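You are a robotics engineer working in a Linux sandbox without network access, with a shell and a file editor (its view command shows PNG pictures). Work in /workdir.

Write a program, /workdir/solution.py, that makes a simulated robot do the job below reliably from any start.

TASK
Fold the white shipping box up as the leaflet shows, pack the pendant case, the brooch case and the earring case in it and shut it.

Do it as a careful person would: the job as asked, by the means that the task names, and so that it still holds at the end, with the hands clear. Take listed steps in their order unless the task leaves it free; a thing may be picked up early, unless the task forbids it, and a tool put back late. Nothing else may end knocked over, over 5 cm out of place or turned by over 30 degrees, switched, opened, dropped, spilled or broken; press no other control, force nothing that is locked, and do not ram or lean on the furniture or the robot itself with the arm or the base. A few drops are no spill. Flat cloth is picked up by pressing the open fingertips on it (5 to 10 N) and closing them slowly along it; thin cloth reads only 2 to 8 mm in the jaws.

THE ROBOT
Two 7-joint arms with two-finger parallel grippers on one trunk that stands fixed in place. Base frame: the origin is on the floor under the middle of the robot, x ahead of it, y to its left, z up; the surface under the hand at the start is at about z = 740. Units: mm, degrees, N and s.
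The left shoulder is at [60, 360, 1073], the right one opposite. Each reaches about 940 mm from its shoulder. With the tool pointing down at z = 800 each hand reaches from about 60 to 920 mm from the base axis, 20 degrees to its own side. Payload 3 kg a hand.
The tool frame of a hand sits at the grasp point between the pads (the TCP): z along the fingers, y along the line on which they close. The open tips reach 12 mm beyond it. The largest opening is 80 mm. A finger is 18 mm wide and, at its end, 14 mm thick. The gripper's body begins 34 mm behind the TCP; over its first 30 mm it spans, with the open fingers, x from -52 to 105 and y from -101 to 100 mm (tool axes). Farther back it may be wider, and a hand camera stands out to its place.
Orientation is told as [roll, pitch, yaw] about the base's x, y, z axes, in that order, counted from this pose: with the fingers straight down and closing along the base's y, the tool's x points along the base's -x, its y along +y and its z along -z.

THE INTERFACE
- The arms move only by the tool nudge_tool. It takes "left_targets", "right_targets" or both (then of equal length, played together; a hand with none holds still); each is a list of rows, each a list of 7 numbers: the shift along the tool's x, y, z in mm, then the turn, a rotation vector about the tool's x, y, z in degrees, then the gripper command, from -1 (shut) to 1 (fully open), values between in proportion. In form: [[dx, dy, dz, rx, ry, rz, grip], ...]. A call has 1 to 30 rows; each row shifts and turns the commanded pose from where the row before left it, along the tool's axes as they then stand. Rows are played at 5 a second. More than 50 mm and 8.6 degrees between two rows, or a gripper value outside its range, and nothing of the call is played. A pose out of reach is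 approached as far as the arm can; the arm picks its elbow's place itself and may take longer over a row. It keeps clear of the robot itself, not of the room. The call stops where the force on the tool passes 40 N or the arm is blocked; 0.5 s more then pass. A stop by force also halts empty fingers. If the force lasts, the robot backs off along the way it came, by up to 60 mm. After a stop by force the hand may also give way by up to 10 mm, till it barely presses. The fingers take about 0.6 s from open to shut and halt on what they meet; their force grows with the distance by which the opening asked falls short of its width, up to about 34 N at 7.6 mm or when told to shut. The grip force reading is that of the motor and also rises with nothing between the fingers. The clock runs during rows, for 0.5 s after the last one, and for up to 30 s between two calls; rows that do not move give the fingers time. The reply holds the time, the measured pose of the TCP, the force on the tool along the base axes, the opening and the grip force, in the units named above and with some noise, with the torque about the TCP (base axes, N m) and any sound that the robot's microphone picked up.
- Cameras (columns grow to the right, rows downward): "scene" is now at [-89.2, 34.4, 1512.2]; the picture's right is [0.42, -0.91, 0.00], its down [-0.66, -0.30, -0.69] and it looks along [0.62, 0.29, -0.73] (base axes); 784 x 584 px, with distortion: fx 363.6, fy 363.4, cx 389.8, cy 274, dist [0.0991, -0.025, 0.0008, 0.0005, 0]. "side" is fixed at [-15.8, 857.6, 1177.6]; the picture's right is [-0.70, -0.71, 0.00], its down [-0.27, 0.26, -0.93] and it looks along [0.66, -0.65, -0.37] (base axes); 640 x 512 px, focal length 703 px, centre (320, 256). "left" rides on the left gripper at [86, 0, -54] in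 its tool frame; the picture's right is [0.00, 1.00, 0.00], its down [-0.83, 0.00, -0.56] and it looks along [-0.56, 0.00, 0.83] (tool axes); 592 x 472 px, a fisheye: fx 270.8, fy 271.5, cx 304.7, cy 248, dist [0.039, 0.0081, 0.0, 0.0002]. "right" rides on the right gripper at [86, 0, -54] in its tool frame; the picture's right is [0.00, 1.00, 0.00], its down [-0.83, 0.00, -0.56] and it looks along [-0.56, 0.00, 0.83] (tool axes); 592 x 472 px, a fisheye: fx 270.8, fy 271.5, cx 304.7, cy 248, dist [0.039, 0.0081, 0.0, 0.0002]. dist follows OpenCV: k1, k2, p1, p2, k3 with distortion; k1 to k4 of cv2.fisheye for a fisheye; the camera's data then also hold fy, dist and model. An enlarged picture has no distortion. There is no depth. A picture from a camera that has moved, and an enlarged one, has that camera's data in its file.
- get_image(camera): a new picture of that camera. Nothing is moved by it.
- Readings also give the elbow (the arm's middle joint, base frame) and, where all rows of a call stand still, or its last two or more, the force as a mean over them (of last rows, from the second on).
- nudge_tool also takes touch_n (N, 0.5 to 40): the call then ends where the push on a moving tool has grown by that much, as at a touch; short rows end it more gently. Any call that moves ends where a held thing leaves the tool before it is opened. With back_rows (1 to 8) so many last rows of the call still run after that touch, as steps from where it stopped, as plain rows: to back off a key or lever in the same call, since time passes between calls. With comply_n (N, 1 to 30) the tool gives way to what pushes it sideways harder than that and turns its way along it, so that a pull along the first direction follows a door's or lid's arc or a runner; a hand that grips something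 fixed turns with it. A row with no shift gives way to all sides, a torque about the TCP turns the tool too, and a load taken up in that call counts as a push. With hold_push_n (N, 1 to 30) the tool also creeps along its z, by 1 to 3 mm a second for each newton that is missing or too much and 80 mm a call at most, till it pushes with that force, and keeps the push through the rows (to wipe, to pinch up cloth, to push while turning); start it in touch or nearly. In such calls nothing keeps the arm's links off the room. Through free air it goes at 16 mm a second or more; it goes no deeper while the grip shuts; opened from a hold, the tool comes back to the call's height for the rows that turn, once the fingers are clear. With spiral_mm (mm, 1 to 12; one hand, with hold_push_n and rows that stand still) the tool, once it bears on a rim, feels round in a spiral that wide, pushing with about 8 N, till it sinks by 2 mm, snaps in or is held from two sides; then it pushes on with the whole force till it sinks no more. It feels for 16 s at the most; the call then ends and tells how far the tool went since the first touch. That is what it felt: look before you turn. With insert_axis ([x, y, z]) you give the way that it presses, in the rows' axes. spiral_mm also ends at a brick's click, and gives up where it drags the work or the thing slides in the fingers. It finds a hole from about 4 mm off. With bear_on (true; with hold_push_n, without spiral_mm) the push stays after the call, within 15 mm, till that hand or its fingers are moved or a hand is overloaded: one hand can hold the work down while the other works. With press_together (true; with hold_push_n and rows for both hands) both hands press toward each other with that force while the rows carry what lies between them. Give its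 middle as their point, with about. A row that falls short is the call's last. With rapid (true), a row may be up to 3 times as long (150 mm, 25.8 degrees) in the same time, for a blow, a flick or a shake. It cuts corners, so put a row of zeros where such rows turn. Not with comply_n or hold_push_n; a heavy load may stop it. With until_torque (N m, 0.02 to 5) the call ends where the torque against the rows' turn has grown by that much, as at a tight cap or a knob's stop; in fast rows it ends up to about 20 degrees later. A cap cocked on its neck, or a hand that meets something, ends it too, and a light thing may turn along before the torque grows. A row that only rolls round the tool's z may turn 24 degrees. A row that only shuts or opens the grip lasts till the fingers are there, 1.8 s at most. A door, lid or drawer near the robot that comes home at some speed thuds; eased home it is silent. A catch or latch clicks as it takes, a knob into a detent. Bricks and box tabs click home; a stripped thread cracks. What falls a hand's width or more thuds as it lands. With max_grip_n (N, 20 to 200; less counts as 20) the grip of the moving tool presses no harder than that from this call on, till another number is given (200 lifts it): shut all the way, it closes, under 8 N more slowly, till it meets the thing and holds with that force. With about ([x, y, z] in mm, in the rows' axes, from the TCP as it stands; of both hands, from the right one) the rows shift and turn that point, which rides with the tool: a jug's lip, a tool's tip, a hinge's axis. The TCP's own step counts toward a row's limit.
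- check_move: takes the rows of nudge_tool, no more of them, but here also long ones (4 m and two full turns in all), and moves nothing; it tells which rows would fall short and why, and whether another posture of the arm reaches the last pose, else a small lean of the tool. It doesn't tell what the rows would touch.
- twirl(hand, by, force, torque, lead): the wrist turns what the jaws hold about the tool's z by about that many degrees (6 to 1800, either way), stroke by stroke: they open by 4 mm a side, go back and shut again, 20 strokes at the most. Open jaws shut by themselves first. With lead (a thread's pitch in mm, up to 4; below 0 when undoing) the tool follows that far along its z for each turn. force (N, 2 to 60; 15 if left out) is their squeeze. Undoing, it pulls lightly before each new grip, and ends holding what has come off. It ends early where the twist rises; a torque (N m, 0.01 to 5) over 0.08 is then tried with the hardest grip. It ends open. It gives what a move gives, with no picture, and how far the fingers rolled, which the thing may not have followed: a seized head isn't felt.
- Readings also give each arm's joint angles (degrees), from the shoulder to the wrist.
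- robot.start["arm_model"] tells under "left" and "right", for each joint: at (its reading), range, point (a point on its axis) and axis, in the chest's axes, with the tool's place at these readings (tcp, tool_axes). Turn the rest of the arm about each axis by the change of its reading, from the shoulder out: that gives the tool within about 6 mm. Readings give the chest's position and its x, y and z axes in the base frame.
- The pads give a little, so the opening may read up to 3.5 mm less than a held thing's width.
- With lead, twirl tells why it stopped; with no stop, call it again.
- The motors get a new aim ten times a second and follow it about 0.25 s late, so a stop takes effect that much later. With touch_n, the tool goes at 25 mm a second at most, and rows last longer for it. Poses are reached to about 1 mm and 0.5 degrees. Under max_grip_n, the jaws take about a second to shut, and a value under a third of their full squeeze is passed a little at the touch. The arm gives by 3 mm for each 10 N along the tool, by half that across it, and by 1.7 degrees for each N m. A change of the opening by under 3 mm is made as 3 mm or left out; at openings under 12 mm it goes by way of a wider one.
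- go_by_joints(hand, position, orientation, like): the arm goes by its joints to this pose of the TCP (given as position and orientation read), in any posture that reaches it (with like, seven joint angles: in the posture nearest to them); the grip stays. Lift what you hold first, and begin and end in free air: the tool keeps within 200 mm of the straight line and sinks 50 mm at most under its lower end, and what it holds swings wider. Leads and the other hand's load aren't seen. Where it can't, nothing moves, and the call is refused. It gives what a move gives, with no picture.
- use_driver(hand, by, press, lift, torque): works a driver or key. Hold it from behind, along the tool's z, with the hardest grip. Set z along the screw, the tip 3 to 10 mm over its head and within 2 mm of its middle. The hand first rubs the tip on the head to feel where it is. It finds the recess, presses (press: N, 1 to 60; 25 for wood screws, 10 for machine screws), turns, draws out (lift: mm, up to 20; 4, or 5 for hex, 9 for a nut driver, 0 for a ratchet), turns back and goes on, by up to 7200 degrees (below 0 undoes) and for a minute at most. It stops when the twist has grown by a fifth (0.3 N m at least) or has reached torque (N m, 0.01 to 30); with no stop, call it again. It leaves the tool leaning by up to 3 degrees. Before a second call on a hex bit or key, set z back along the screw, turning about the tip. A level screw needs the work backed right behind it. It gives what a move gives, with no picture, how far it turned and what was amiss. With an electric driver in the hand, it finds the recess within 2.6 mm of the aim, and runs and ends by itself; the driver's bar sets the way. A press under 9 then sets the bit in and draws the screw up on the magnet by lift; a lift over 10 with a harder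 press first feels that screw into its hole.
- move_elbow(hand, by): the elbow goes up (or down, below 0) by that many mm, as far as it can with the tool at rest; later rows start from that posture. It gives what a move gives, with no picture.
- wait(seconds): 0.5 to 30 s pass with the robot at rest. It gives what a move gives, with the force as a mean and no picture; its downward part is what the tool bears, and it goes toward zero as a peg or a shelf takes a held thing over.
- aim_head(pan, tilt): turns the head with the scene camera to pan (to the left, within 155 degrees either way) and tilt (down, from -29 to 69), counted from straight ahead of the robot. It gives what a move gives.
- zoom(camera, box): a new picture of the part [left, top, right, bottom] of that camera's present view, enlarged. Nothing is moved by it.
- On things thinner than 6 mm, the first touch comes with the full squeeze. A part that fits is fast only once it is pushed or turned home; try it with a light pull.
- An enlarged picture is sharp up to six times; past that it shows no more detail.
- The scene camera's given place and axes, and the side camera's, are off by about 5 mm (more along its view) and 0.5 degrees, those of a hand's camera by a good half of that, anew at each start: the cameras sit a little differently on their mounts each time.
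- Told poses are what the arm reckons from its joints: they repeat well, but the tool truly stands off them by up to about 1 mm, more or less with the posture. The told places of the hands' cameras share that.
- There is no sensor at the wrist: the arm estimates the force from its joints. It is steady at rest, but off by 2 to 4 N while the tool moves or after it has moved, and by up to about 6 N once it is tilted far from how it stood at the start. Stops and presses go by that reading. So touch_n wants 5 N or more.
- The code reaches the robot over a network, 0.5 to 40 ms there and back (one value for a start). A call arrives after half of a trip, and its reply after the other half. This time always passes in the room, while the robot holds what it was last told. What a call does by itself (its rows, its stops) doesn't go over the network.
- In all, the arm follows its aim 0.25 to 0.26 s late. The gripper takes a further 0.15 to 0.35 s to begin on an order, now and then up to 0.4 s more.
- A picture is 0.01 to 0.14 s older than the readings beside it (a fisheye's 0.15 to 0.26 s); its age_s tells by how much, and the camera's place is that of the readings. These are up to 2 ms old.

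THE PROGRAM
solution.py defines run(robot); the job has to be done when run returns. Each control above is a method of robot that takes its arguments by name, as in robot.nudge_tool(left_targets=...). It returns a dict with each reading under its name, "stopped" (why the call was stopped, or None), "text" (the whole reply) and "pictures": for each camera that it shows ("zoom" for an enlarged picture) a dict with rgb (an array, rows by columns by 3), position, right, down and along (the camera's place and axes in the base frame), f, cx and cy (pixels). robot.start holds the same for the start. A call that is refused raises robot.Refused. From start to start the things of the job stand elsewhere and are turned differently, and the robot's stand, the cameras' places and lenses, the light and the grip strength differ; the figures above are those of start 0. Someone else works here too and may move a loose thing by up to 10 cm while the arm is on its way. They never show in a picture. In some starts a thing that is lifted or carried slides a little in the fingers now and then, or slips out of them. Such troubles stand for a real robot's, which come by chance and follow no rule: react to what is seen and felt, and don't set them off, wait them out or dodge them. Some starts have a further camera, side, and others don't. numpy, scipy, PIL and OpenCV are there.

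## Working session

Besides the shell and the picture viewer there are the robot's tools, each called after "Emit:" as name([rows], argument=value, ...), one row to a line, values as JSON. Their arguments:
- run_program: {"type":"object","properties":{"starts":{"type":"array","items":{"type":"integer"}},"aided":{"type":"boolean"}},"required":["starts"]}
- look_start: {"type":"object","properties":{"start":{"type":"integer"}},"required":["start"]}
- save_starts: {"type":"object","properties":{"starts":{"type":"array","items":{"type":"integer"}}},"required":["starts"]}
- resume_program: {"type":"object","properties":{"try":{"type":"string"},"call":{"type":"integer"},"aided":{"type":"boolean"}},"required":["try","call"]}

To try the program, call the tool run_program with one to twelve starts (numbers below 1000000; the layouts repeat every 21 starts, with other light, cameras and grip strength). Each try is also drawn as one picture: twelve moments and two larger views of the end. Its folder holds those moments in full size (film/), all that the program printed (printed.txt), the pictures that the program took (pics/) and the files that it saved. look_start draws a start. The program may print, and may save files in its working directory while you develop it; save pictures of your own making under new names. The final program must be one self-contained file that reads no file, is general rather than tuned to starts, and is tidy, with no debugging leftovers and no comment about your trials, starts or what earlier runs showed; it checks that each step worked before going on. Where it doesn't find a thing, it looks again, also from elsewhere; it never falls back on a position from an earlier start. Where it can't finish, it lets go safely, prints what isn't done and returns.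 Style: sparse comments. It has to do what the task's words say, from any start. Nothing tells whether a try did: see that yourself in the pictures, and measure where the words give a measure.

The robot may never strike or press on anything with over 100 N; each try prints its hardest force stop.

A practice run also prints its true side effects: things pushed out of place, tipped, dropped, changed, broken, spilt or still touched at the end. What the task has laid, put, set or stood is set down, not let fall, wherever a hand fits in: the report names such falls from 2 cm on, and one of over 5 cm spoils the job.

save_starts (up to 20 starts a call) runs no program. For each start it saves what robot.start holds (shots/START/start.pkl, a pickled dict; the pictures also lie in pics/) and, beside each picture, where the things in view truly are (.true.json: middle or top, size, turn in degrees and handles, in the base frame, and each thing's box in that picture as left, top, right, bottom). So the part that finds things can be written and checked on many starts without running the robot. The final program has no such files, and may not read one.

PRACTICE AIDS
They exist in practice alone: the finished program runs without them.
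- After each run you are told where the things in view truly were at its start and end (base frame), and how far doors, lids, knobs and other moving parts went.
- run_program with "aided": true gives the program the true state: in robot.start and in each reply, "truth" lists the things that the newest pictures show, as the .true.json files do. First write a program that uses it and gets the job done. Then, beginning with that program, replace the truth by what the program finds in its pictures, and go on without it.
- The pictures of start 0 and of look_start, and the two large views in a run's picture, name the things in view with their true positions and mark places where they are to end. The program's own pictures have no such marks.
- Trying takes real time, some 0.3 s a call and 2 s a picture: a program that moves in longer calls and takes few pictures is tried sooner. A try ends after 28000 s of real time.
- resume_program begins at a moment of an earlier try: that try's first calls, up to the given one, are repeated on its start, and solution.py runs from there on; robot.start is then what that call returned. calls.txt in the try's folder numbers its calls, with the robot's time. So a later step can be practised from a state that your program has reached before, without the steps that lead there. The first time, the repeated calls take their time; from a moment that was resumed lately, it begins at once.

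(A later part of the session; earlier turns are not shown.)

```bash
cd /workdir && cat src/c_sight.py && cat vt.py && cat t1.py
```

```text
Panel = namedtuple('Panel', 'parent hinge out outline')


def both_ways(half):
    return half + [(-u, v) for u, v in reversed(half)]


def make_panels():
    """The die cut: each panel's parent, a point of its crease, the way it runs from there, and its outline."""
    panels = {
        'base': Panel(None, None, None, both_ways([(96.5, -71.5), (96.5, 71.5)])),
        'front': Panel('base', (0, 72), (0, 1), both_ways([(96.5, 72), (96.5, 120)])),
        'rim': Panel('front', (0, 120), (0, 1), both_ways([(92, 120), (92, 126)])),
        'inner': Panel('rim', (0, 126), (0, 1), both_ways([(91, 126), (88, 173)])),
        'back': Panel('base', (0, -72), (0, -1), both_ways([(96.5, -72), (96.5, -120)])),
        'lid': Panel('back', (0, -120), (0, -1), both_ways([(92, -120), (92, -253)])),
        'flap': Panel('lid', (0, -253), (0, -1), both_ways([(87, -253), (87, -279), (75, -291)])),
    }
    wing = [(0, 3), (7, 4), (15, 9), (23, 18), (31, 31), (39, 47), (39, 108), (0, 123)]
    ear = [(3, 0), (3, 55), (35, 55), (46, 35), (46, 0)]
    for k, side in ((-1, 'near'), (1, 'far')):
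        panels[side + ' side'] = Panel('base', (k * 97, 0), (k, 0),
                                       [(k * 97, -70), (k * 145, -70), (k * 145, 70), (k * 97, 70)])
        panels[side + ' wing'] = Panel('lid', (k * 92, -120), (k, 0), [(k * (92 + d), -120 - s) for d, s in wing])
        for m, end in ((1, 'front'), (-1, 'back')):
            panels[f'{side} {end} ear'] = Panel(side + ' side', (k * 97, m * 68), (0, m),
                                                [(k * (97 + a), m * (68 + r)) for a, r in ear])
    return panels


PANELS = make_panels()
NAMES = list(PANELS)


def family(name):
    """A panel with all that hangs on it."""
    return [name] + [n for child, p in PANELS.items() if p.parent == name for n in family(child)]


def make_marks(spacing=5.0):
    """Points on the cut edges and creases: panel, panel across the crease or -1, place, outward direction."""
    def off_segment(p, a, b):
        return np.linalg.norm(p - a - np.clip((p - a) @ (b - a) / ((b - a) @ (b - a)), 0, 1) * (b - a))

    marks = []
    for name, panel in PANELS.items():
        corners = np.array(panel.outline, float)
        creases = [np.array(p.outline, float)[[0, -1]] for p in PANELS.values() if p.parent == name]
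        for a, b in zip(corners, np.roll(corners, -1, 0)):
            out = unit(vec(b[1] - a[1], a[0] - b[0]))
            out *= np.sign(out @ (a - corners.mean(0)))
            crease = panel.parent and max(abs((c - panel.hinge) @ panel.out) for c in (a, b)) < 0.1
            n = int(np.linalg.norm(b - a) / spacing)
            for part in (np.arange(n) + 0.5) / max(n, 1):
                p = a + (b - a) * part
                if all(off_segment(p, *c) > 2.6 for c in creases):
                    marks.append((NAMES.index(name), NAMES.index(panel.parent) if crease else -1, *p, CARD, *out, 0))
    marks = np.array(marks)
    return marks[:, 0].astype(int), marks[:, 1].astype(int), marks[:, 2:5], marks[:, 5:]


MARK_PANEL, MARK_ACROSS, MARK_PLACE, MARK_OUT = make_marks()


class Box:
    """Where the box lies, and how far each crease is folded."""

    def __init__(self, x, y, z, yaw, angles=None):
        self.place = vec(x, y, z, yaw)
        self.angles = dict(angles or dict.fromkeys(NAMES[1:], 0.0))

    def but(self, angles=(), shift=0):
        return Box(*(self.place + shift), {**self.angles, **dict(angles)})

    @property
    def axes(self):
        return turn([0, 0, self.place[3]])

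    def to_base(self, p):
        return self.place[:3] + self.axes @ np.asarray(p, float)

    def to_box(self, p):
        return self.axes.T @ (p - self.place[:3])

    def frames(self):
        """Rotations and shifts that take each panel from the flat blank to the base frame."""
        axes = np.array([(p.out[1], -p.out[0], 0) for p in list(PANELS.values())[1:]], float)
        folds = turn(axes * np.array([self.angles[n] for n in NAMES[1:]])[:, None])
        R, t = [self.axes], [self.place[:3]]
        for name, fold in zip(NAMES[1:], folds):
            k, hinge = NAMES.index(PANELS[name].parent), vec(*PANELS[name].hinge, CARD)
            R.append(R[k] @ fold)
            t.append(t[k] + R[k] @ (hinge - fold @ hinge))
        return np.array(R), np.array(t)


def hand_blocks(width, own):
    """Boxes round a hand's parts, in its tool frame."""
    y = width / 2
    blocks = [((-12, s * y - 2 - 16 * (s < 0), -8), (12, s * y + 2 + 16 * (s > 0), 14)) for s in (-1, 1)]
    blocks += [((-14, s * y - 2 - 28 * (s < 0), -36), (14, s * y + 2 + 28 * (s > 0), -4)) for s in (-1, 1)]
    blocks += [((-24, -104, -108), (24, 104, -32))]
    if not own:
        blocks += [((-56, -35, -110), (0, 35, -43)), ((0, -24, -110), (113, 24, -47)), ((-60, -60, -330), (60, 60, -105))]
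    return np.array(blocks, float)


class View:
    """A picture with its camera, and the hands that hide parts of it."""

    def __init__(self, picture, camera='scene', hands=None, mount=np.zeros(6)):
        self.picture, self.camera, self.hands = picture, camera, hands or {}
        self.rgb = np.ascontiguousarray(picture['rgb'])
        self.blue = cv2.GaussianBlur(self.rgb[..., 2].astype(np.float32), (0, 0), 0.7)
        self.set_mount(mount)

    def set_mount(self, mount):
        """Corrects the told pose by a shift and a turn in the camera's own axes."""
        axes = np.array([self.picture[k] for k in ('right', 'down', 'along')], float)
        self.origin = self.picture['position'] + mount[:3] @ axes
        self.axes = turn(mount[3:]) @ axes

    def project(self, points):
        c = self.picture
        x, y, z = np.moveaxis((points - self.origin) @ self.axes.T, -1, 0)
        k = c.get('dist')
        if c.get('model') == 'fisheye':
            r = np.hypot(x, y) + 1e-9
            t = np.arctan2(r, z)
            scale = t * np.polyval([*k[::-1], 1], t * t) / r
            a, b = x * scale, y * scale
        else:
            a, b = x / np.maximum(z, 1), y / np.maximum(z, 1)
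            if k is not None:
                r2 = np.minimum(a * a + b * b, 3)
                scale = np.polyval([k[4], k[1], k[0], 1], r2)
                a, b = (a * scale + 2 * k[2] * a * b + k[3] * (r2 + 2 * a * a),
                        b * scale + 2 * k[3] * a * b + k[2] * (r2 + 2 * b * b))
        return np.stack([a * c['f'] + c['cx'], b * c.get('fy', c['f']) + c['cy']], -1)

    def shows(self, points):
        """Which points are in the picture and not behind a hand."""
        pixels = self.project(points)
        size = self.blue.shape[::-1]
        seen = np.all((pixels > 6) & (pixels < np.subtract(size, 7)), -1)
        seen &= unit(points - self.origin) @ self.axes[2] > cos(61)
        for hand, (p, R, width) in self.hands.items():
            start, rays = (self.origin - p) @ R, (points - self.origin) @ R
            ends = (hand_blocks(width, hand == self.camera)[:, :, None] - start) / (rays + 1e-9)
            enter, leave = ends.min(1).max(-1), ends.max(1).min(-1)
            seen &= ~np.any((enter < leave) & (enter < 1) & (leave > 0), 0)
        return seen

    def sample(self, image, pixels):
        pixels = pixels.astype(np.float32)
        return cv2.remap(image, pixels[..., 0], pixels[..., 1], cv2.INTER_LINEAR, borderMode=cv2.BORDER_REPLICATE)

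    def from_above(self, middle, half, z, grain):
        """The picture as a map of the plane at height z, with the base x and y of its pixels."""
        ticks = np.arange(-half, half, grain)
        xy = np.stack(np.meshgrid(middle[0] + ticks, middle[1] + ticks), -1)
        points = np.dstack([xy, np.full(xy.shape[:2], z)])
        seen = self.shows(points.reshape(-1, 3)).reshape(xy.shape[:2])
        return self.sample(self.rgb, self.project(points)) * seen[..., None].astype(np.uint8), xy


def mark_points(frames, origin, marks):
    """Where marks lie on the outline seen from origin, their way out of it, and which of them make an edge."""
    R, t = frames
    own, across = MARK_PANEL[marks], MARK_ACROSS[marks]
    middle = np.einsum('nij,nj->ni', R[own], MARK_PLACE[marks]) + t[own]
    out, normal = np.einsum('nij,nj->ni', R[own], MARK_OUT[marks]), R[own][:, :, 2]
    ray = unit(origin - middle)
    facing = np.sum(normal * ray, 1, keepdims=True)
    aside = unit(np.cross(np.cross(out, normal), ray))
    aside *= np.sign(np.sum(aside * out, 1, keepdims=True))
    crease = across >= 0
    beyond = np.sum(np.einsum('nij,nj->ni', R[across], MARK_OUT[marks]) * aside, 1)
    edge = np.where(crease, beyond < -0.05, np.abs(facing[:, 0]) > 0.1)
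    return middle + CARD * np.where(crease[:, None], aside, normal * np.sign(facing)), aside, edge


def behind_card(frames, origin, points):
    hidden = np.zeros(len(points), bool)
    for R, t, panel in zip(*frames, PANELS.values()):
        start, rays = (origin - t) @ R, (points - origin) @ R
        part = (CARD - start[2]) / (rays[:, 2] + 1e-9)
        hit = start[:2] + part[:, None] * rays[:, :2]
        corners = np.array(panel.outline, float)
        sides, to_hit = np.roll(corners, -1, 0) - corners, hit[:, None] - corners
        left = sides[:, 0] * to_hit[..., 1] - sides[:, 1] * to_hit[..., 0] > 0
        hidden |= (left.all(1) | ~left.any(1)) & (part > 0) & (part < 0.995)
    return hidden


def visible_marks(view, frames, parts):
    """The marks of these panels that the view shows, their pixels and their outward directions in the picture."""
    marks = np.flatnonzero(np.isin(MARK_PANEL, [NAMES.index(n) for n in parts]))
    points, aside, edge = mark_points(frames, view.origin, marks)
    seen = edge & view.shows(points) & ~behind_card(frames, view.origin, points)
    marks, points, aside = marks[seen], points[seen], aside[seen]
    pixels = view.project(points)
    R = frames[0][MARK_PANEL[marks]]
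    along = unit(view.project(points + np.cross(np.einsum('nij,nj->ni', R, MARK_OUT[marks]), R[:, :, 2])) - pixels)
    normals = along[:, ::-1] * [1, -1]
    return marks, pixels, normals * np.sign(np.sum(normals * (view.project(points + aside) - pixels), 1, keepdims=True))


def find_edges(view, pixels, normals, reach):
    """The offset and strength of the nearest clear step from bright to dark along each normal."""
    if not len(pixels):
        return np.zeros(0), np.zeros(0)
    offsets = np.arange(-reach - 1, reach + 1.1, 0.5)
    line = view.sample(view.blue, pixels[:, None] + offsets[:, None] * normals[:, None])
    step = (line[:, :-4] - line[:, 4:]) / (line.max(1, keepdims=True) + 20)
    offsets = offsets[2:-2]
    peak = (step[:, 1:-1] >= step[:, :-2]) & (step[:, 1:-1] > step[:, 2:])
    merit = peak * np.clip(step[:, 1:-1], 0, 0.3) * (1 - 0.5 * (offsets[1:-1] / reach) ** 2)
    k, rows = merit.argmax(1) + 1, np.arange(len(pixels))
    before, top, after = step[rows, k - 1], step[rows, k], step[rows, k + 1]
    fine = np.clip((after - before) / (2 * np.maximum(2 * top - before - after, 1e-6)), -0.5, 0.5)
    return offsets[k] + fine / 2, np.where(merit.max(1) > 0, np.clip((top - 0.03) / 0.12, 0, 1), 0)


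def support(views, box, parts=NAMES, reach=2.0):
    """How many of these panels' marks lie on an edge in the views, and how many are in view."""
    frames, found, shown = box.frames(), 0, 0
    for view in views:
        marks, pixels, normals = visible_marks(view, frames, parts)
        offset, strength = find_edges(view, pixels, normals, reach)
        found += np.sum(strength * (1 - 0.5 * (offset / reach) ** 2))
        shown += len(marks)
    return found, shown


def best_of(views, boxes, parts=NAMES, reach=2.5):
    def merit(box):
        found, shown = support(views, box, parts, reach)
        return found - 0.35 * shown
    return max(boxes, key=merit)


def refine(views, box, creases=(), parts=NAMES, reaches=(8, 5, 3, 2.5), mounts=None, move=True):
    """Fits the box's place, these creases and, if given, the cameras' mounts to the edges in the views."""
    creases, cameras = list(creases), list(mounts or ())
    spread = np.r_[np.multiply((20, 20, 0.01, 5), 1 if move else 1e-3), [4] * len(creases), [4, 4, 4, 0.6, 0.6, 0.6] * len(cameras)]

    def model(x):
        for view in views:
            if view.camera in cameras:
                view.set_mount(x[4 + len(creases):].reshape(-1, 6)[cameras.index(view.camera)])
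        return box.but({n: box.angles[n] + a for n, a in zip(creases, x[4:])}, x[:4])

    x = np.zeros(len(spread))
    for reach in reaches:
        frames, matches = model(x).frames(), []
        for view in views:
            marks, pixels, normals = visible_marks(view, frames, parts)
            offset, strength = find_edges(view, pixels, normals, reach)
            matches.append((marks, normals, np.sum(pixels * normals, 1) + offset, strength))

        def misses(x):
            frames = model(x).frames()
            return np.concatenate([np.sum(view.project(mark_points(frames, view.origin, marks)[0]) * normals, 1) - goal
                                   for view, (marks, normals, goal, _) in zip(views, matches)])

        miss = misses(x)
        slopes = np.stack([(misses(x + d) - miss) / 0.01 for d in 0.01 * np.eye(len(x))], 1)
        strength, change = np.concatenate([m[3] for m in matches]), np.zeros(len(x))
        for _ in range(10):
            weight = strength / (1 + ((miss + slopes @ change) / (reach / 3.5)) ** 2)
            weighted = slopes.T * weight
            change = -np.linalg.solve(weighted @ slopes + np.diag(spread ** -2.0), weighted @ miss + x / spread ** 2)
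        x = x + change
    for k, camera in enumerate(cameras):
        mounts[camera] = x[4 + len(creases):].reshape(-1, 6)[k]
    return model(x)
import sys, time, json, glob, importlib, numpy as np, cv2
import tools
from final import *
import final as F
np.set_printoptions(precision=2, suppress=True, linewidth=170)
CAM_R = np.array([[0,1,0],[-0.8288,0,-0.5595],[-0.5595,0,0.8288]])
def tool_of(c, w=80):
    A = np.array([c['right'], c['down'], c['along']]); R = A.T @ CAM_R
    return Pose(c['position'] - R @ vec(86,0,-54), R, w)
def load_view(path, w=80, other=None):
    c = tools.load(path); cam = path.split('_')[-1][:-4]
    if c.get('dist') is not None: c['dist'] = np.array(c['dist'])
    hands = {cam: tool_of(c, w)} if cam in HANDS else {}
    if other: hands.update(other)
    return View(c, cam, hands)
def draw(view, box, scale=2, parts=NAMES, crop=True):
    im = cv2.resize(view.rgb, None, fx=scale, fy=scale, interpolation=cv2.INTER_CUBIC)
    m, px, n = visible_marks(view, box.frames(), parts); o, s = find_edges(view, px, n, 2.5)
    for p, k, oo in zip(px, s, o):
        cv2.circle(im, tuple(int(round(a*16)) for a in (p+0.5)*scale-0.5), 20, (0,255,0) if k > .5 and abs(oo) < 1 else (255,200,0) if k > .5 else (255,0,0), -1, cv2.LINE_AA, 4)
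    if crop and len(px):
        a = np.maximum(0, (px.min(0)-15)*scale).astype(int); b = ((px.max(0)+15)*scale).astype(int); im = im[a[1]:b[1], a[0]:b[0]]
    return im
def sheet(ims, cols=2, out='v/a.png'):
    H = max(i.shape[0] for i in ims); W = max(i.shape[1] for i in ims); M = np.zeros(((len(ims)+cols-1)//cols*H, cols*W, 3), np.uint8)
    for k, im in enumerate(ims): M[k//cols*H:k//cols*H+im.shape[0], k%cols*W:k%cols*W+im.shape[1]] = im
    tools.save(out, M)
from vt import *
acc = {}
for st, tr in ((2,(502,45,0.5)),(6,(500,44,1)),(19,(503,45,-0.3))):
    vs = [load_view(f'runs/056_start{st}/pics/{n}.png') for n in ('014_left','015_right','018_left','019_right','021_left','022_right')]
    t = time.time(); mounts = dict.fromkeys(HANDS)
    b = refine(vs, Box(503, 42, 740.6, 0), mounts=mounts, reaches=(10,7,5,3,2.5,2))
    print(st, b.place, tr, mounts, np.round(support(vs, b)), round(time.time()-t,1))
    for v in vs: print('   ', v.camera, refine([v], b).place - b.place)
    fr = b.frames()
    for v in vs:
        m, px, n = visible_marks(v, fr, NAMES); o, s = find_edges(v, px, n, 4)
        P = mark_points(fr, v.origin, m)[0]; out = np.einsum('nij,nj->ni', fr[0][MARK_PANEL[m]], MARK_OUT[m])
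        k = np.sum((v.project(P+out)-px)*n, 1)
        for mm, oo, ss, kk in zip(m, o, s, k):
            if ss > .6 and kk > .7: acc.setdefault(mm, []).append(oo/kk)
    if st == 6: sheet([draw(vs[0], b, 3), draw(vs[1], b, 3)], 2)
import itertools
key = lambda m: (NAMES[MARK_PANEL[m]], tuple(np.round(MARK_OUT[m][:2], 2)))
for k, g in itertools.groupby(sorted(acc), key):
    g = list(g)
    if k[0].startswith('far') or k[1][0] < -0.5 and not k[0].startswith('near'): print(k[0], np.array(k[1]), round(float(np.median([np.median(acc[m]) for m in g])), 1)); continue
    print(k[0], np.array(k[1]), MARK_PLACE[g[0]][:2], ' '.join(f'{np.median(acc[m]):.1f}' for m in g[::max(1, len(g)//12)]))
```

```bash
cd /workdir && cat old/fold.py
```

```text
sin = lambda d: np.sin(np.radians(d))
cos = lambda d: np.cos(np.radians(d))
UP = V(0, 0, 1)
TIP = 12.0
def turn(axis, deg): return Rot.from_rotvec(np.asarray(axis, float)*deg, degrees=True).as_matrix()
PARK = {'left': V(430, 330, 980), 'right': V(430, -330, 980)}

class Job:
    def __init__(s, robot):
        s.b = Bot(robot); s.r = robot
        s.C = V(545, 51, 740.6); s.A = np.eye(3)
    def P(s, *p): return s.C + s.A @ V(*p)
    def loc(s, p): return s.A.T @ (p - s.C)
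    def locate(s, tag="", cams=("side",), at=(0, -70, 20), size=600):
        v = s.b.verbose
        th = {}
        for cam in cams:
            s.b.look(cam, s.P(*at), size)
            th.update({t['name'].replace('white shipping box', '').strip(): t for t in s.b.truth})
        if '' in th:
            box = th['']; c = V(*box['centre'][:2]); yaw = box['yaw'] + 180
            yaw = (yaw + 180) % 360 - 180
            s.C = V(*c, 740.6); s.A = rot('z', yaw)
        s.th = th
        ang = {''.join(w[0] for w in k.split()): t['now'] for k, t in th.items() if 'now' in t}
        s.shown = getattr(s, 'shown', {})
        new = {k: a for k, a in sorted(ang.items()) if abs(a - s.shown.get(k, 0)) > 0.9}
        s.shown.update(new)
        print('   #', tag, '' in th and (*box['centre'], yaw, box['tilt']), ' '.join(f'{k}={a:.0f}' for k, a in new.items()))
        return ang
    def path(s, h, pts, **kw):
        """Poses in the box's frame."""
        return s.b.play({h: [(None if p is None else s.P(*p), None if R is None else s.A @ R, w) for p, R, w in pts]}, **kw)
    def to(s, h, p=None, R=None, w=None, **kw): return s.path(h, [(p, R, w)], **kw)
    def at(s, h): return s.loc(s.b.cmd[h][0])
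    def rise(s, h, z=130):
        p = s.at(h)
        if p[2] < z - 3: s.to(h, (p[0], p[1], z), free=True)
    def yaw_of(s, h):
        x = s.b.cmd[h][1][:, 0] ; y = s.b.cmd[h][1][:, 1]
        a = np.degrees(np.arctan2(y[0]*-1 - x[1], y[1] - x[0]))
        mid = 65 if h == 'right' else -65
        return (a - mid + 180) % 360 - 180 + mid
    def over(s, h, p, yaw, lean=np.eye(3), w=None, z=130):
        """Up, across and round to above p, keeping the wrist within its range."""
        s.rise(h, min(z, 130)); s.tuck(h)
        a = s.at(h); y0 = s.yaw_of(h) - np.degrees(np.arctan2(s.A[1, 0], s.A[0, 0]))
        e = V(p[0], p[1], z)
        if abs(y0-yaw) > 100:
            s.to(h, (a+e)/2, rpy(0, 0, (y0+yaw)/2), step=45, ang=8); s.tuck(h)
        s.path(h, [(e, lean @ rpy(0, 0, yaw), w)], step=45, ang=8, free=True)
        s.tuck(h)
    def park(s, h, yaw=0):
        s.rise(h); s.over(h, s.loc(PARK[h]), yaw, z=240)
    def hold(s, h, u, v, yaw, lean=np.eye(3), w=80, push=20, top=3):
        s.over(h, (u, v), yaw, lean, w)
        R = lean @ rpy(0, 0, yaw)
        low = max(-(R @ V(x, y, TIP))[2] for x in (-8, 8) for y in (-w/2-15, w/2+15))
        s.to(h, (u, v, top+low+6), settle=1, free=True)
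        s.to(h, (u, v, top+low-push/2.7), step=2.5, settle=1, tag='hold')
        s.b.press[h] = list(s.b.cmd[h])
    def lift(s, h, hinge, out, L, yaw, top=88, first=36):
        s.first_stroke(h, hinge, out, L, yaw, first)
        hinge, out = V(*hinge), V(*out)
        def tcp(r, z): return (hinge + out*(r+13.5) + UP*(z+TIP), None, None)
        s.path(h, [tcp(L+3, 1), tcp(L-3, 1)], step=1.5, tag='touch')
        s.path(h, [tcp(L*cos(t) + 1.5*sin(t) - 3*np.clip((80-t)/40, 0, 1), max(1, L*sin(min(t, 58))-7)) for t in np.arange(12, top+1, 4)], step=5, settle=8, tag='lift')
        s.locate('lifted')
        s.path(h, [tcp(L+3, L*0.7)], step=12)
        s.rise(h, 90)
    def unlift(s, h, out, L):
        s.path(h, [(s.at(h) + V(*out)*L*0.9 + UP*5, None, None)], step=15)
    def raise_sides(s):
        for k in (-1, 1):
            s.locate('before')
            s.hold('left', -k*12, 25, 90, rot('x', -42), push=26)
            s.lift('right', (k*97, -25, 0), (k, 0, 0), 48, 90)
            s.locate('up')
            s.to('right', (k*(97+48+15), -25, 30), step=15)
            s.rise('right'); s.rise('left', 60)
            s.locate('free')
            if k < 0: s.over('right', (0, -150), 90)
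    def overfold_side(s, h, k, yaw, now=48, top=128, r=46):
        def pose(t, w, r=r):
            d = V(k*cos(t), 0, sin(t))
            return (V(k*97, 0, 1.5) + d*r, rot('y', k*(90-t)) @ rpy(0, 0, yaw), w)
        a = 66
        p, R, _ = pose(a, 44, r+8)
        p = p + V(k*8, 0, -8)
        s.over(h, p, yaw, rot('y', k*(90-a)), 44)
        s.to(h, p + V(k*10, 0, 35), free=True)
        s.path(h, [(p, R, 44), pose(a, 30), pose(a, 10), pose(a, 0)], step=10, settle=2, tag='grip')
        s.locate('gripped')
        s.path(h, [pose(t, 0) for t in np.linspace(a, top, 12)], tag='over')
        s.locate('over')
        s.b.wait(8)
        s.path(h, [pose(t, 0) for t in np.linspace(top, 80, 9)] + [pose(80, 30)], settle=3, tag='back')
        s.path(h, [pose(80, 30, r+30)])
        s.locate('free')
    def press_over(s, h, hinge, out, L, yaw, now=44, top=134, dwell=8, r=36, force=0):
        """Pushes a raised flap on past upright with a finger's back and tip."""
        hinge, out = V(*hinge), V(*out)
        def tcp(a, z): return (hinge + out*(a+13.5) + UP*(z+TIP), None, None)
        def tip(t, r=r): return tcp(r*cos(t) + 1.5*sin(t), 1.5 + r*sin(t) - 1.5*cos(t))
        z0 = L*sin(now) - 9
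        s.over(h, tcp(L+6, 0)[0], yaw, w=0)
        s.path(h, [tcp(L+6, z0)], settle=1, free=True)
        s.path(h, [tcp(L*cos(now)+1.5, z0)], step=4)
        s.path(h, [tcp(L*cos(t)+1.5*sin(t), z0 + (r+1.5-z0)*(sin(t)-sin(now))/(1-sin(now))) for t in np.linspace(now, 90, 8)[1:]] + [tip(t) for t in np.linspace(90, top, 9)[1:]], step=6, settle=1, tag='over')
        s.locate('over')
        while force and s.b.force(h)[2] < force and top < 178:
            top += 5
            s.path(h, [tip(top)], step=1.5, settle=2, tag=f'{top}')
            s.locate()
        s.b.wait(dwell)
        s.path(h, [tip(t) for t in np.linspace(top, 90, 6)[1:]] + [tcp(L*0.6, r+4)], step=8)
        s.rise(h)
        s.locate('free')
    def fold_ear(s, h, k, m, yaw, top=141, dwell=8, r=47, z=14, start=-20, sink=3):
        """Ear of side k (-1 near, 1 far) at end m (1 front, -1 back)."""
        def tcp(t, gap=0):
            d, n = V(-k*sin(t), m*cos(t), 0), V(k*cos(t), m*sin(t), 0)
            axis = V(k*97.5, m*68, z + TIP - sink*np.clip((t-90)/50, 0, 1))
            return (axis + d*r + n*(10.5+gap), rpy(0, 0, yaw + k*m*max(t, 0)), 0)
        s.over(h, tcp(start, gap=16)[0], yaw, w=0)
        s.path(h, [tcp(start, gap=16)], settle=1, free=True)
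        s.path(h, [tcp(start, 6)] + [tcp(t) for t in np.arange(start, 46, 5)], step=6, tag='ear45')
        s.locate('45')
        s.path(h, [tcp(t) for t in np.linspace(45, top, 17)[1:]], step=8, settle=1, tag='ear')
        s.locate('over')
        s.b.wait(dwell)
        s.path(h, [tcp(t) for t in np.linspace(top, 65, 10)[1:]], step=12, ang=8.5)
        s.rise(h)
        s.locate('free')
    def tuck(s, h):
        side = 1 if h == 'left' else -1
        if side*s.b.last[h+'_elbow'][1] > 350:
            e = s.b.last[h+'_elbow']
            s.b.last = s.r.move_elbow(hand=h, by=120)
            print('   elbow', h, e, s.b.last[h+'_elbow'])
    def chain(s, a, b, r, off=1.5, share=0.5):
        """Point on the inner wall's outer face, r from its hinge, with the front wall at a and the two top creases at b together."""
        d = lambda t: V(0, cos(t), sin(t))
        return V(0, 72, 1.5) + 48*d(a) + 6*d(a+b*share) + r*d(a+b) + off*d(a+b-90)
    def roll_front(s, h='left'):
        bc = s.by_corner
        s.over(h, bc((0, 125, 0), 1, 47)[0], 0, w=47)
        s.path(h, [bc((0, 125, 78), 1, 47)], free=True, settle=2)
        pts = [bc(s.chain(a, b, 33, share=0.9), 1, 47) for a, b in ((52, 45), (65, 45), (78, 46), (88, 50), (90, 60))]
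        pts += [bc(s.chain(90, b, 38, share=1), 1, 47, t) for b, t in ((66, 4), (74, 8), (82, 12))] + [bc((0, 29, 50), 0, 47, 15)]
        s.path(h, pts, step=5, tag='top'); s.locate('top', at=(0, 60, 30), size=260)
        def down(b, r=38):
            p = V(0, 65 + r*cos(b+90) + 1.5*cos(b), 48 + r*sin(b+90) + 1.5*sin(b))
            t = 15 - 23*np.clip((b-105)/50, 0, 1)
            return bc(p, 0, (75-p[1])/cos(t), t)
        s.path(h, [down(b) for b in (100, 110, 120, 130, 140, 150, 156)], step=2.5, settle=2, tag='down')
        s.locate('', at=(0, 60, 30), size=260)
        def squeeze(v, t): return (V(0, v, 13) - rot('x', -t) @ V(0, 0, -TIP), rot('x', -t) @ R0, 0)
        s.to(h, w=0, settle=3, tag='shut'); s.locate('', at=(0, 60, 30), size=260)
        for v, t in ((64, 0), (66, 7), (67, 14), (68, 0)):
            s.path(h, [squeeze(v, t)], ang=2, settle=2, tag=f't{t}')
            s.locate('', at=(0, 60, 30), size=260)
        s.to(h, w=30, settle=3); s.rise(h)
        s.locate('free', ('side', 'scene'), (0, 60, 30), 260)
    def first_stroke(s, h, hinge, out, L, yaw, top):
        """Starts a flat flap by the friction of a finger's back on its edge."""
        hinge, out = V(*hinge), V(*out)
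        def tcp(r, z): return (hinge + out*(r+13.5) + UP*(z+TIP), None, None)
        s.over(h, tcp(L+8, 0)[0], yaw, w=0)
        s.path(h, [tcp(L+4, 6)], settle=1, free=True); s.path(h, [tcp(L+4, 0), tcp(L-2, 0)], step=1.5, settle=1, tag='down')
        ax = [float(x) for x in np.round(s.b.cmd[h][1].T @ s.A @ -out, 2)]
        s.path(h, [tcp(L-2, 0)]*4 + [tcp(L*cos(t)-2, L*sin(t)) for t in np.linspace(0, top, int(top/3)+1)[1:]], step=4, settle=5, tag='rise', hold_push_n=11, insert_axis=ax)
        s.locate('risen')
        s.b.wait(2)
        s.path(h, [tcp(L+5, L*sin(top-3)), tcp(L+5, 3)], step=8, settle=1, free=True)
        s.locate('rest')
    def start_front(s, h='left'):
        bc = s.by_corner
        s.over(h, bc((0, 181, 1), 1, 0)[0], 0, w=0)
        s.path(h, [bc((0, 178, 7), 1, 0)], settle=1, free=True)
        s.path(h, [bc((0, 177, 0.3), 1, 0), bc((0, 168.5, 0.3), 1, 0)], step=1.5, tag='touch')
        way = [(168.5, 4), (168, 9), (167, 14), (165.5, 19), (163.5, 24), (161, 29), (158, 33), (154, 37), (150, 40), (146, 42), (142, 44)]
        for part in (way[:7], way[7:9], way[9:]):
            s.path(h, [bc((0, v, z), 1, 0) for v, z in part], step=5, settle=2, tag='one')
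            s.locate('one')
        s.b.wait(5)
        s.path(h, [bc((0, v, z), 1, 0) for v, z in ((150, 44), (165, 44), (180, 50), (190, 90))], step=12, free=True)
        s.locate('rest')
    def by_corner(s, p, back, w, tilt=0):
        R = rot('x', -tilt) @ rpy(0, 0, 0)
        return (V(*p) - R @ V(0, -w/2 - 13.5*back, TIP), R, w)
    def raise_front(s, h='left'):
        R = rot('x', -45) @ rpy(0, 0, 90)
        def K(v, z, x=9): return (V(0, v, z) - R @ V(x, 0, TIP), R, 0)
        def arc(t, r=61): return K(72 + r*cos(t), 1.5 + r*sin(t))
        s.over(h, K(185, 0)[0], 90, rot('x', -45), 0, z=100)
        s.path(h, [K(185, 14)], settle=1, free=True)
        s.path(h, [K(160, 14), K(140, 16)], step=6, tag='in'); s.locate('in')
        s.path(h, [arc(t) for t in np.arange(20, 50, 6)], step=8, tag='up'); s.locate('up')
        s.path(h, [arc(t) for t in np.arange(50, 80, 6)], step=8, tag='up'); s.locate('up')
        s.path(h, [arc(t) for t in np.arange(80, 101, 4)], step=5, tag='up'); s.locate('up', at=(0, 60, 30), size=300)
        def over(t, r): return K(72 + r*cos(t) + 1.5*sin(t), 49.5 + r*sin(t) - 1.5*cos(t), -9)
        s.path(h, [over(135, 12), over(150, 20), over(165, 26), over(178, 30)], step=5, tag='top'); s.locate('top', at=(0, 60, 30), size=300)
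        s.b.wait(8)
        s.path(h, [K(60, 75, -9), K(100, 85, -9), K(140, 90, -9)], step=12); s.locate('rest')
    def start_flap(s, h, hinge, out, L, yaw, top=48):
        """Starts a flat flap by the friction of a fingertip on its edge; gives the hinge as felt."""
        hinge, out = V(*hinge), V(*out)
        def tcp(r, z): return (hinge + out*(r+13.5) + UP*(z+TIP), None, None)
        s.over(h, tcp(L+8, 0)[0], yaw, w=0)
        s.path(h, [tcp(L+5, 7)], settle=1, free=True)
        s.path(h, [tcp(L+5, 0.2)], step=1.5)
        for r in np.arange(L-1, L-9, -2):
            s.path(h, [tcp(r, 0.2)], step=1.5, settle=1)
            felt = (s.loc(s.b.pose(h)[0]) - hinge) @ out - 13.5
            if felt - r > 1.6: break
        print('   felt', round(felt - L, 1), round(felt - r, 1), s.b.force(h))
        hinge = hinge + out*(felt - L)
        s.path(h, [tcp((L-3.6)*cos(t), 0.2 + (L-2)*sin(t)) for t in np.arange(0, top+1, 4)], step=5, settle=2, tag='one')
        s.locate('one')
        s.b.wait(2)
        s.path(h, [tcp(L+5, L*sin(top)), tcp(L+5, 3)], step=8, free=True)
        s.locate('rest')
        return hinge
    def crease(s, h, hinge, out, L, yaw, top, dwell=8, start=True):
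        if start: hinge = s.start_flap(h, hinge, out, L, yaw)
        hinge, out = V(*hinge), V(*out)
        def tcp(r, z): return (hinge + out*(r+13.5) + UP*(z+TIP), None, None)
        if not start:
            s.over(h, tcp(L+8, 0)[0], yaw, w=0); s.path(h, [tcp(L+5, 7)], settle=1, free=True)
        r = L - 8
        def tip(t): return tcp(r*cos(t) + 1.5*sin(t), 1.5 + r*sin(t) - 1.5*cos(t))
        pts = [tcp(L+2, 2)] + [tcp(L*cos(t) + 1.5*sin(t) - 2.5*np.clip((70-t)/30, 0, 1), min(r+1.5, max(2, L*sin(t)-9))) for t in np.arange(20, min(top, 90)+1, 5)]
        s.path(h, pts, step=5, tag='up'); s.locate('up')
        if top <= 90:
            s.b.wait(dwell)
            s.path(h, [tcp(L+10, L-8)], step=10); s.locate('free')
            return hinge
        s.path(h, [tip(t) for t in np.linspace(90, top, 12)[1:]], step=5, settle=1, tag='over')
        s.locate('over')
        s.b.wait(dwell)
        s.path(h, [tip(t) for t in np.linspace(top, 100, 6)[1:]] + [tcp(12, r+4)], step=8)
        s.rise(h)
        s.locate('free')
    def raise_lid(s, h='right'):
        hinge = s.start_flap(h, (0, -72, 0), (0, -1, 0), 182.5, 0, 36)
        R = rot('x', 45) @ rpy(0, 0, -90)
        def K(v, z, x=9): return (V(0, v, z) - R @ V(x, 0, TIP), R, 0)
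        def arc(t, r=160): return K(-72 - r*cos(t) - 1.5*sin(t), 1.5 + r*sin(t))
        s.path(h, [((0, -300, 30), None, None)])
        s.over(h, K(-285, 0)[0], -90, rot('x', 45), 0, z=110)
        s.path(h, [K(-285, 16)], settle=1, free=True)
        s.path(h, [K(-255, 16), arc(9)], step=6, tag='in'); s.locate('in')
        s.path(h, [arc(t) for t in np.arange(12, 50, 4)], step=12, tag='up'); s.locate('up')
        s.path(h, [arc(t) for t in np.arange(50, 102, 4)], step=12, tag='up'); s.locate('up')
        s.b.wait(8)
        s.path(h, [arc(t) for t in np.arange(95, 45, -6)] + [K(-230, 150)], step=20); s.locate('rest')
    def shut_lid(s, h='right', r=72.7, u=-20):
        def pose(hinge, t, r, lean, w):
            R = rot('x', lean) @ rpy(0, 0, 0)
            d, n = V(0, -cos(t), sin(t)), V(0, -sin(t), -cos(t))
            inner, outer = R @ V(0, w/2, TIP), R @ V(0, w/2+13.5, TIP)
            return (V(u, *hinge) + d*r + n*(1.5 - min(0, (outer-inner) @ n)) - inner, R, w)
        low = (-72, 1.5); top = (-72, 49.5)
        def rise(t): return pose(low, t, np.interp(t, (50, 88), (172, r+50)), np.interp(t, (12, 40), (33, 50)), np.interp(t, (55, 88), (0, 80)))
        def fall(t):
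            back = np.degrees(np.arccos(np.clip((-r*cos(t) - 1.5*sin(t) + 1.5)/80, 0, 1)))
            return pose(top, t, r, min(back, np.interp(t, (110, 159), (50, 30))), 80)
        p, R, _ = pose(low, 9.5, 205, 33, 0)
        s.over(h, p, 0, rot('x', 33), 0, z=130)
        s.path(h, [(p, R, 0)], settle=1, free=True)
        s.path(h, [pose(low, 10.5, 185, 33, 0), rise(13)], step=6, tag='in'); s.locate('in')
        s.path(h, [rise(t) for t in np.arange(16, 89, 4)], step=12, tag='up'); s.locate('up')
        C, A = s.C, s.A
        def see(tag=''): s.locate(tag, at=(0, 30, 50), size=260); s.C, s.A = C, A
        s.path(h, [fall(t) for t in range(95, 146, 5)], step=5, settle=1, tag='145'); see()
        Q = rot('x', -38) @ rpy(0, 0, -90)
        def corner(v, z): return (V(0, v, z) - Q @ V(-8, 0, TIP), Q, 80)
        s.b.by('left', (0, 0, 10), step=5); s.path('left', [corner(105, 85)], step=10)
        s.path(h, [fall(t) for t in (150, 155, 159.5)], step=5, settle=1, tag='160'); see()
        def push(f, a=20.5, at=30):
            return corner(-72 + 133*cos(a) + at*cos(a-f) - 1.5*sin(a-f), 49.5 + 133*sin(a) + at*sin(a-f) + 1.5*cos(a-f))
        s.path('left', [push(50)] + [push(f) for f in range(55, 106, 5)], step=4, settle=1, tag='push'); see()
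        for a, at in ((18.5, 29), (16.5, 25), (14, 19)):
            s.b.play({k: [(s.P(*p), s.A @ Rk, w)] for k, (p, Rk, w) in (('left', push(103, a, at)), (h, fall(180-a)))}, step=2, settle=1, tag='both'); see()
        s.path('left', [corner(75, 66), corner(110, 90)], step=5); see()
        for t in (172, 178, 182, 186):
            s.path(h, [fall(t)], step=2, settle=2, tag=f't{t}'); see()
        s.b.wait(3)
        s.b.by(h, (0, -2, 4), step=2); s.b.by(h, (0, -20, 60), step=5, tag='off'); see()
        s.b.wait(30)
        s.locate('end', ('side', 'scene'), (0, 0, 40), 330)
    def grip_front(s, h='left'):
        s.over(h, (0, 68.5), 0, w=34)
        s.to(h, (0, 68.5, 36), settle=1, free=True)
        s.to(h, w=0, settle=5, max_grip_n=20)
        s.to(h, (0, 68.5, 33), step=1, settle=1, tag='front')
        s.b.press[h] = list(s.b.cmd[h])
    def let_go(s, h, w=34):
        s.to(h, w=w, settle=3, max_grip_n=200); s.rise(h)
    def raise_back(s, h='right'):
        R = rot('x', 45) @ rpy(0, 0, -90)
        def K(v, z, x=9): return (V(0, v, z) - R @ V(x, 0, TIP), R, 0)
        def arc(t, r=198): return K(-72 - r*cos(t), 1.5 + r*sin(t))
        s.over(h, K(-300, 0)[0], -90, rot('x', 45), 0, z=110)
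        s.path(h, [K(-300, 14.5)], settle=1, free=True)
        s.path(h, [K(-275, 14.5), arc(7, 200), arc(12)], step=6, tag='in'); s.locate('in')
        s.path(h, [arc(t) for t in np.arange(15, 50, 3)], step=12, tag='up'); s.locate('up')
        s.path(h, [arc(t) for t in np.arange(50, 102, 3)], step=12, tag='up'); s.locate('up', at=(0, -70, 80))
        s.path(h, [arc(t) for t in np.arange(95, 35, -6)] + [K(-270, 130)], step=20); s.locate('rest')
    def lay_back(s, h='right'):
        def arc(t, r=125): return (V(-112, -72 - r*cos(t) + 13.5, 3 + r*sin(t) + TIP), None, None)
        s.rise(h, 220)
        s.over(h, arc(55)[0], 0, w=0, z=220)
        s.path(h, [arc(55)], free=True)
        s.path(h, [arc(t) for t in np.arange(50, 1, -4)], step=10, tag='down'); s.locate('down')
        s.b.wait(2)
        s.rise(h); s.locate('rest')
    def fold_flap(s, h='right', now=35, top=180, r=30, L=38, u=0):
        R = rot('x', 20) @ rpy(0, 0, 90)
        def K(a, z): return (V(u, -253-a, z) - R @ V(-8, 0, TIP), R, 0)
        def tip(t): return K(r*cos(t) + 1.5*sin(t), 1.5 + r*sin(t) - 1.5*cos(t))
        s.over(h, K(L+10, 0)[0], 90, rot('x', 20), w=0)
        s.path(h, [K(L+10, 12)], settle=1, free=True)
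        s.path(h, [K(26, 12)] + [tip(t) for t in np.arange(40, 91, 10)], step=5, tag='up'); s.locate('up')
        s.path(h, [tip(t) for t in np.linspace(90, top, 12)[1:]], step=5, settle=1, tag='over'); s.locate('over')
        s.b.wait(8)
        s.path(h, [tip(t) for t in np.linspace(top, 100, 6)[1:]] + [K(12, r+4)], step=8)
        s.rise(h); s.locate('free')
    def hold_rim(s, h='left', lean=45, push=16):
        L = rot('x', -lean); R = L @ rpy(0, 0, -90)
        p = V(0, 70, 51) - R @ V(8, 0, TIP)
        s.over(h, p, -90, L, w=80)
        s.to(h, p + UP*8, settle=1, free=True)
        s.to(h, p - UP*push/2.7, step=2, settle=2, tag='rim')
        s.b.press[h] = list(s.b.cmd[h])
```

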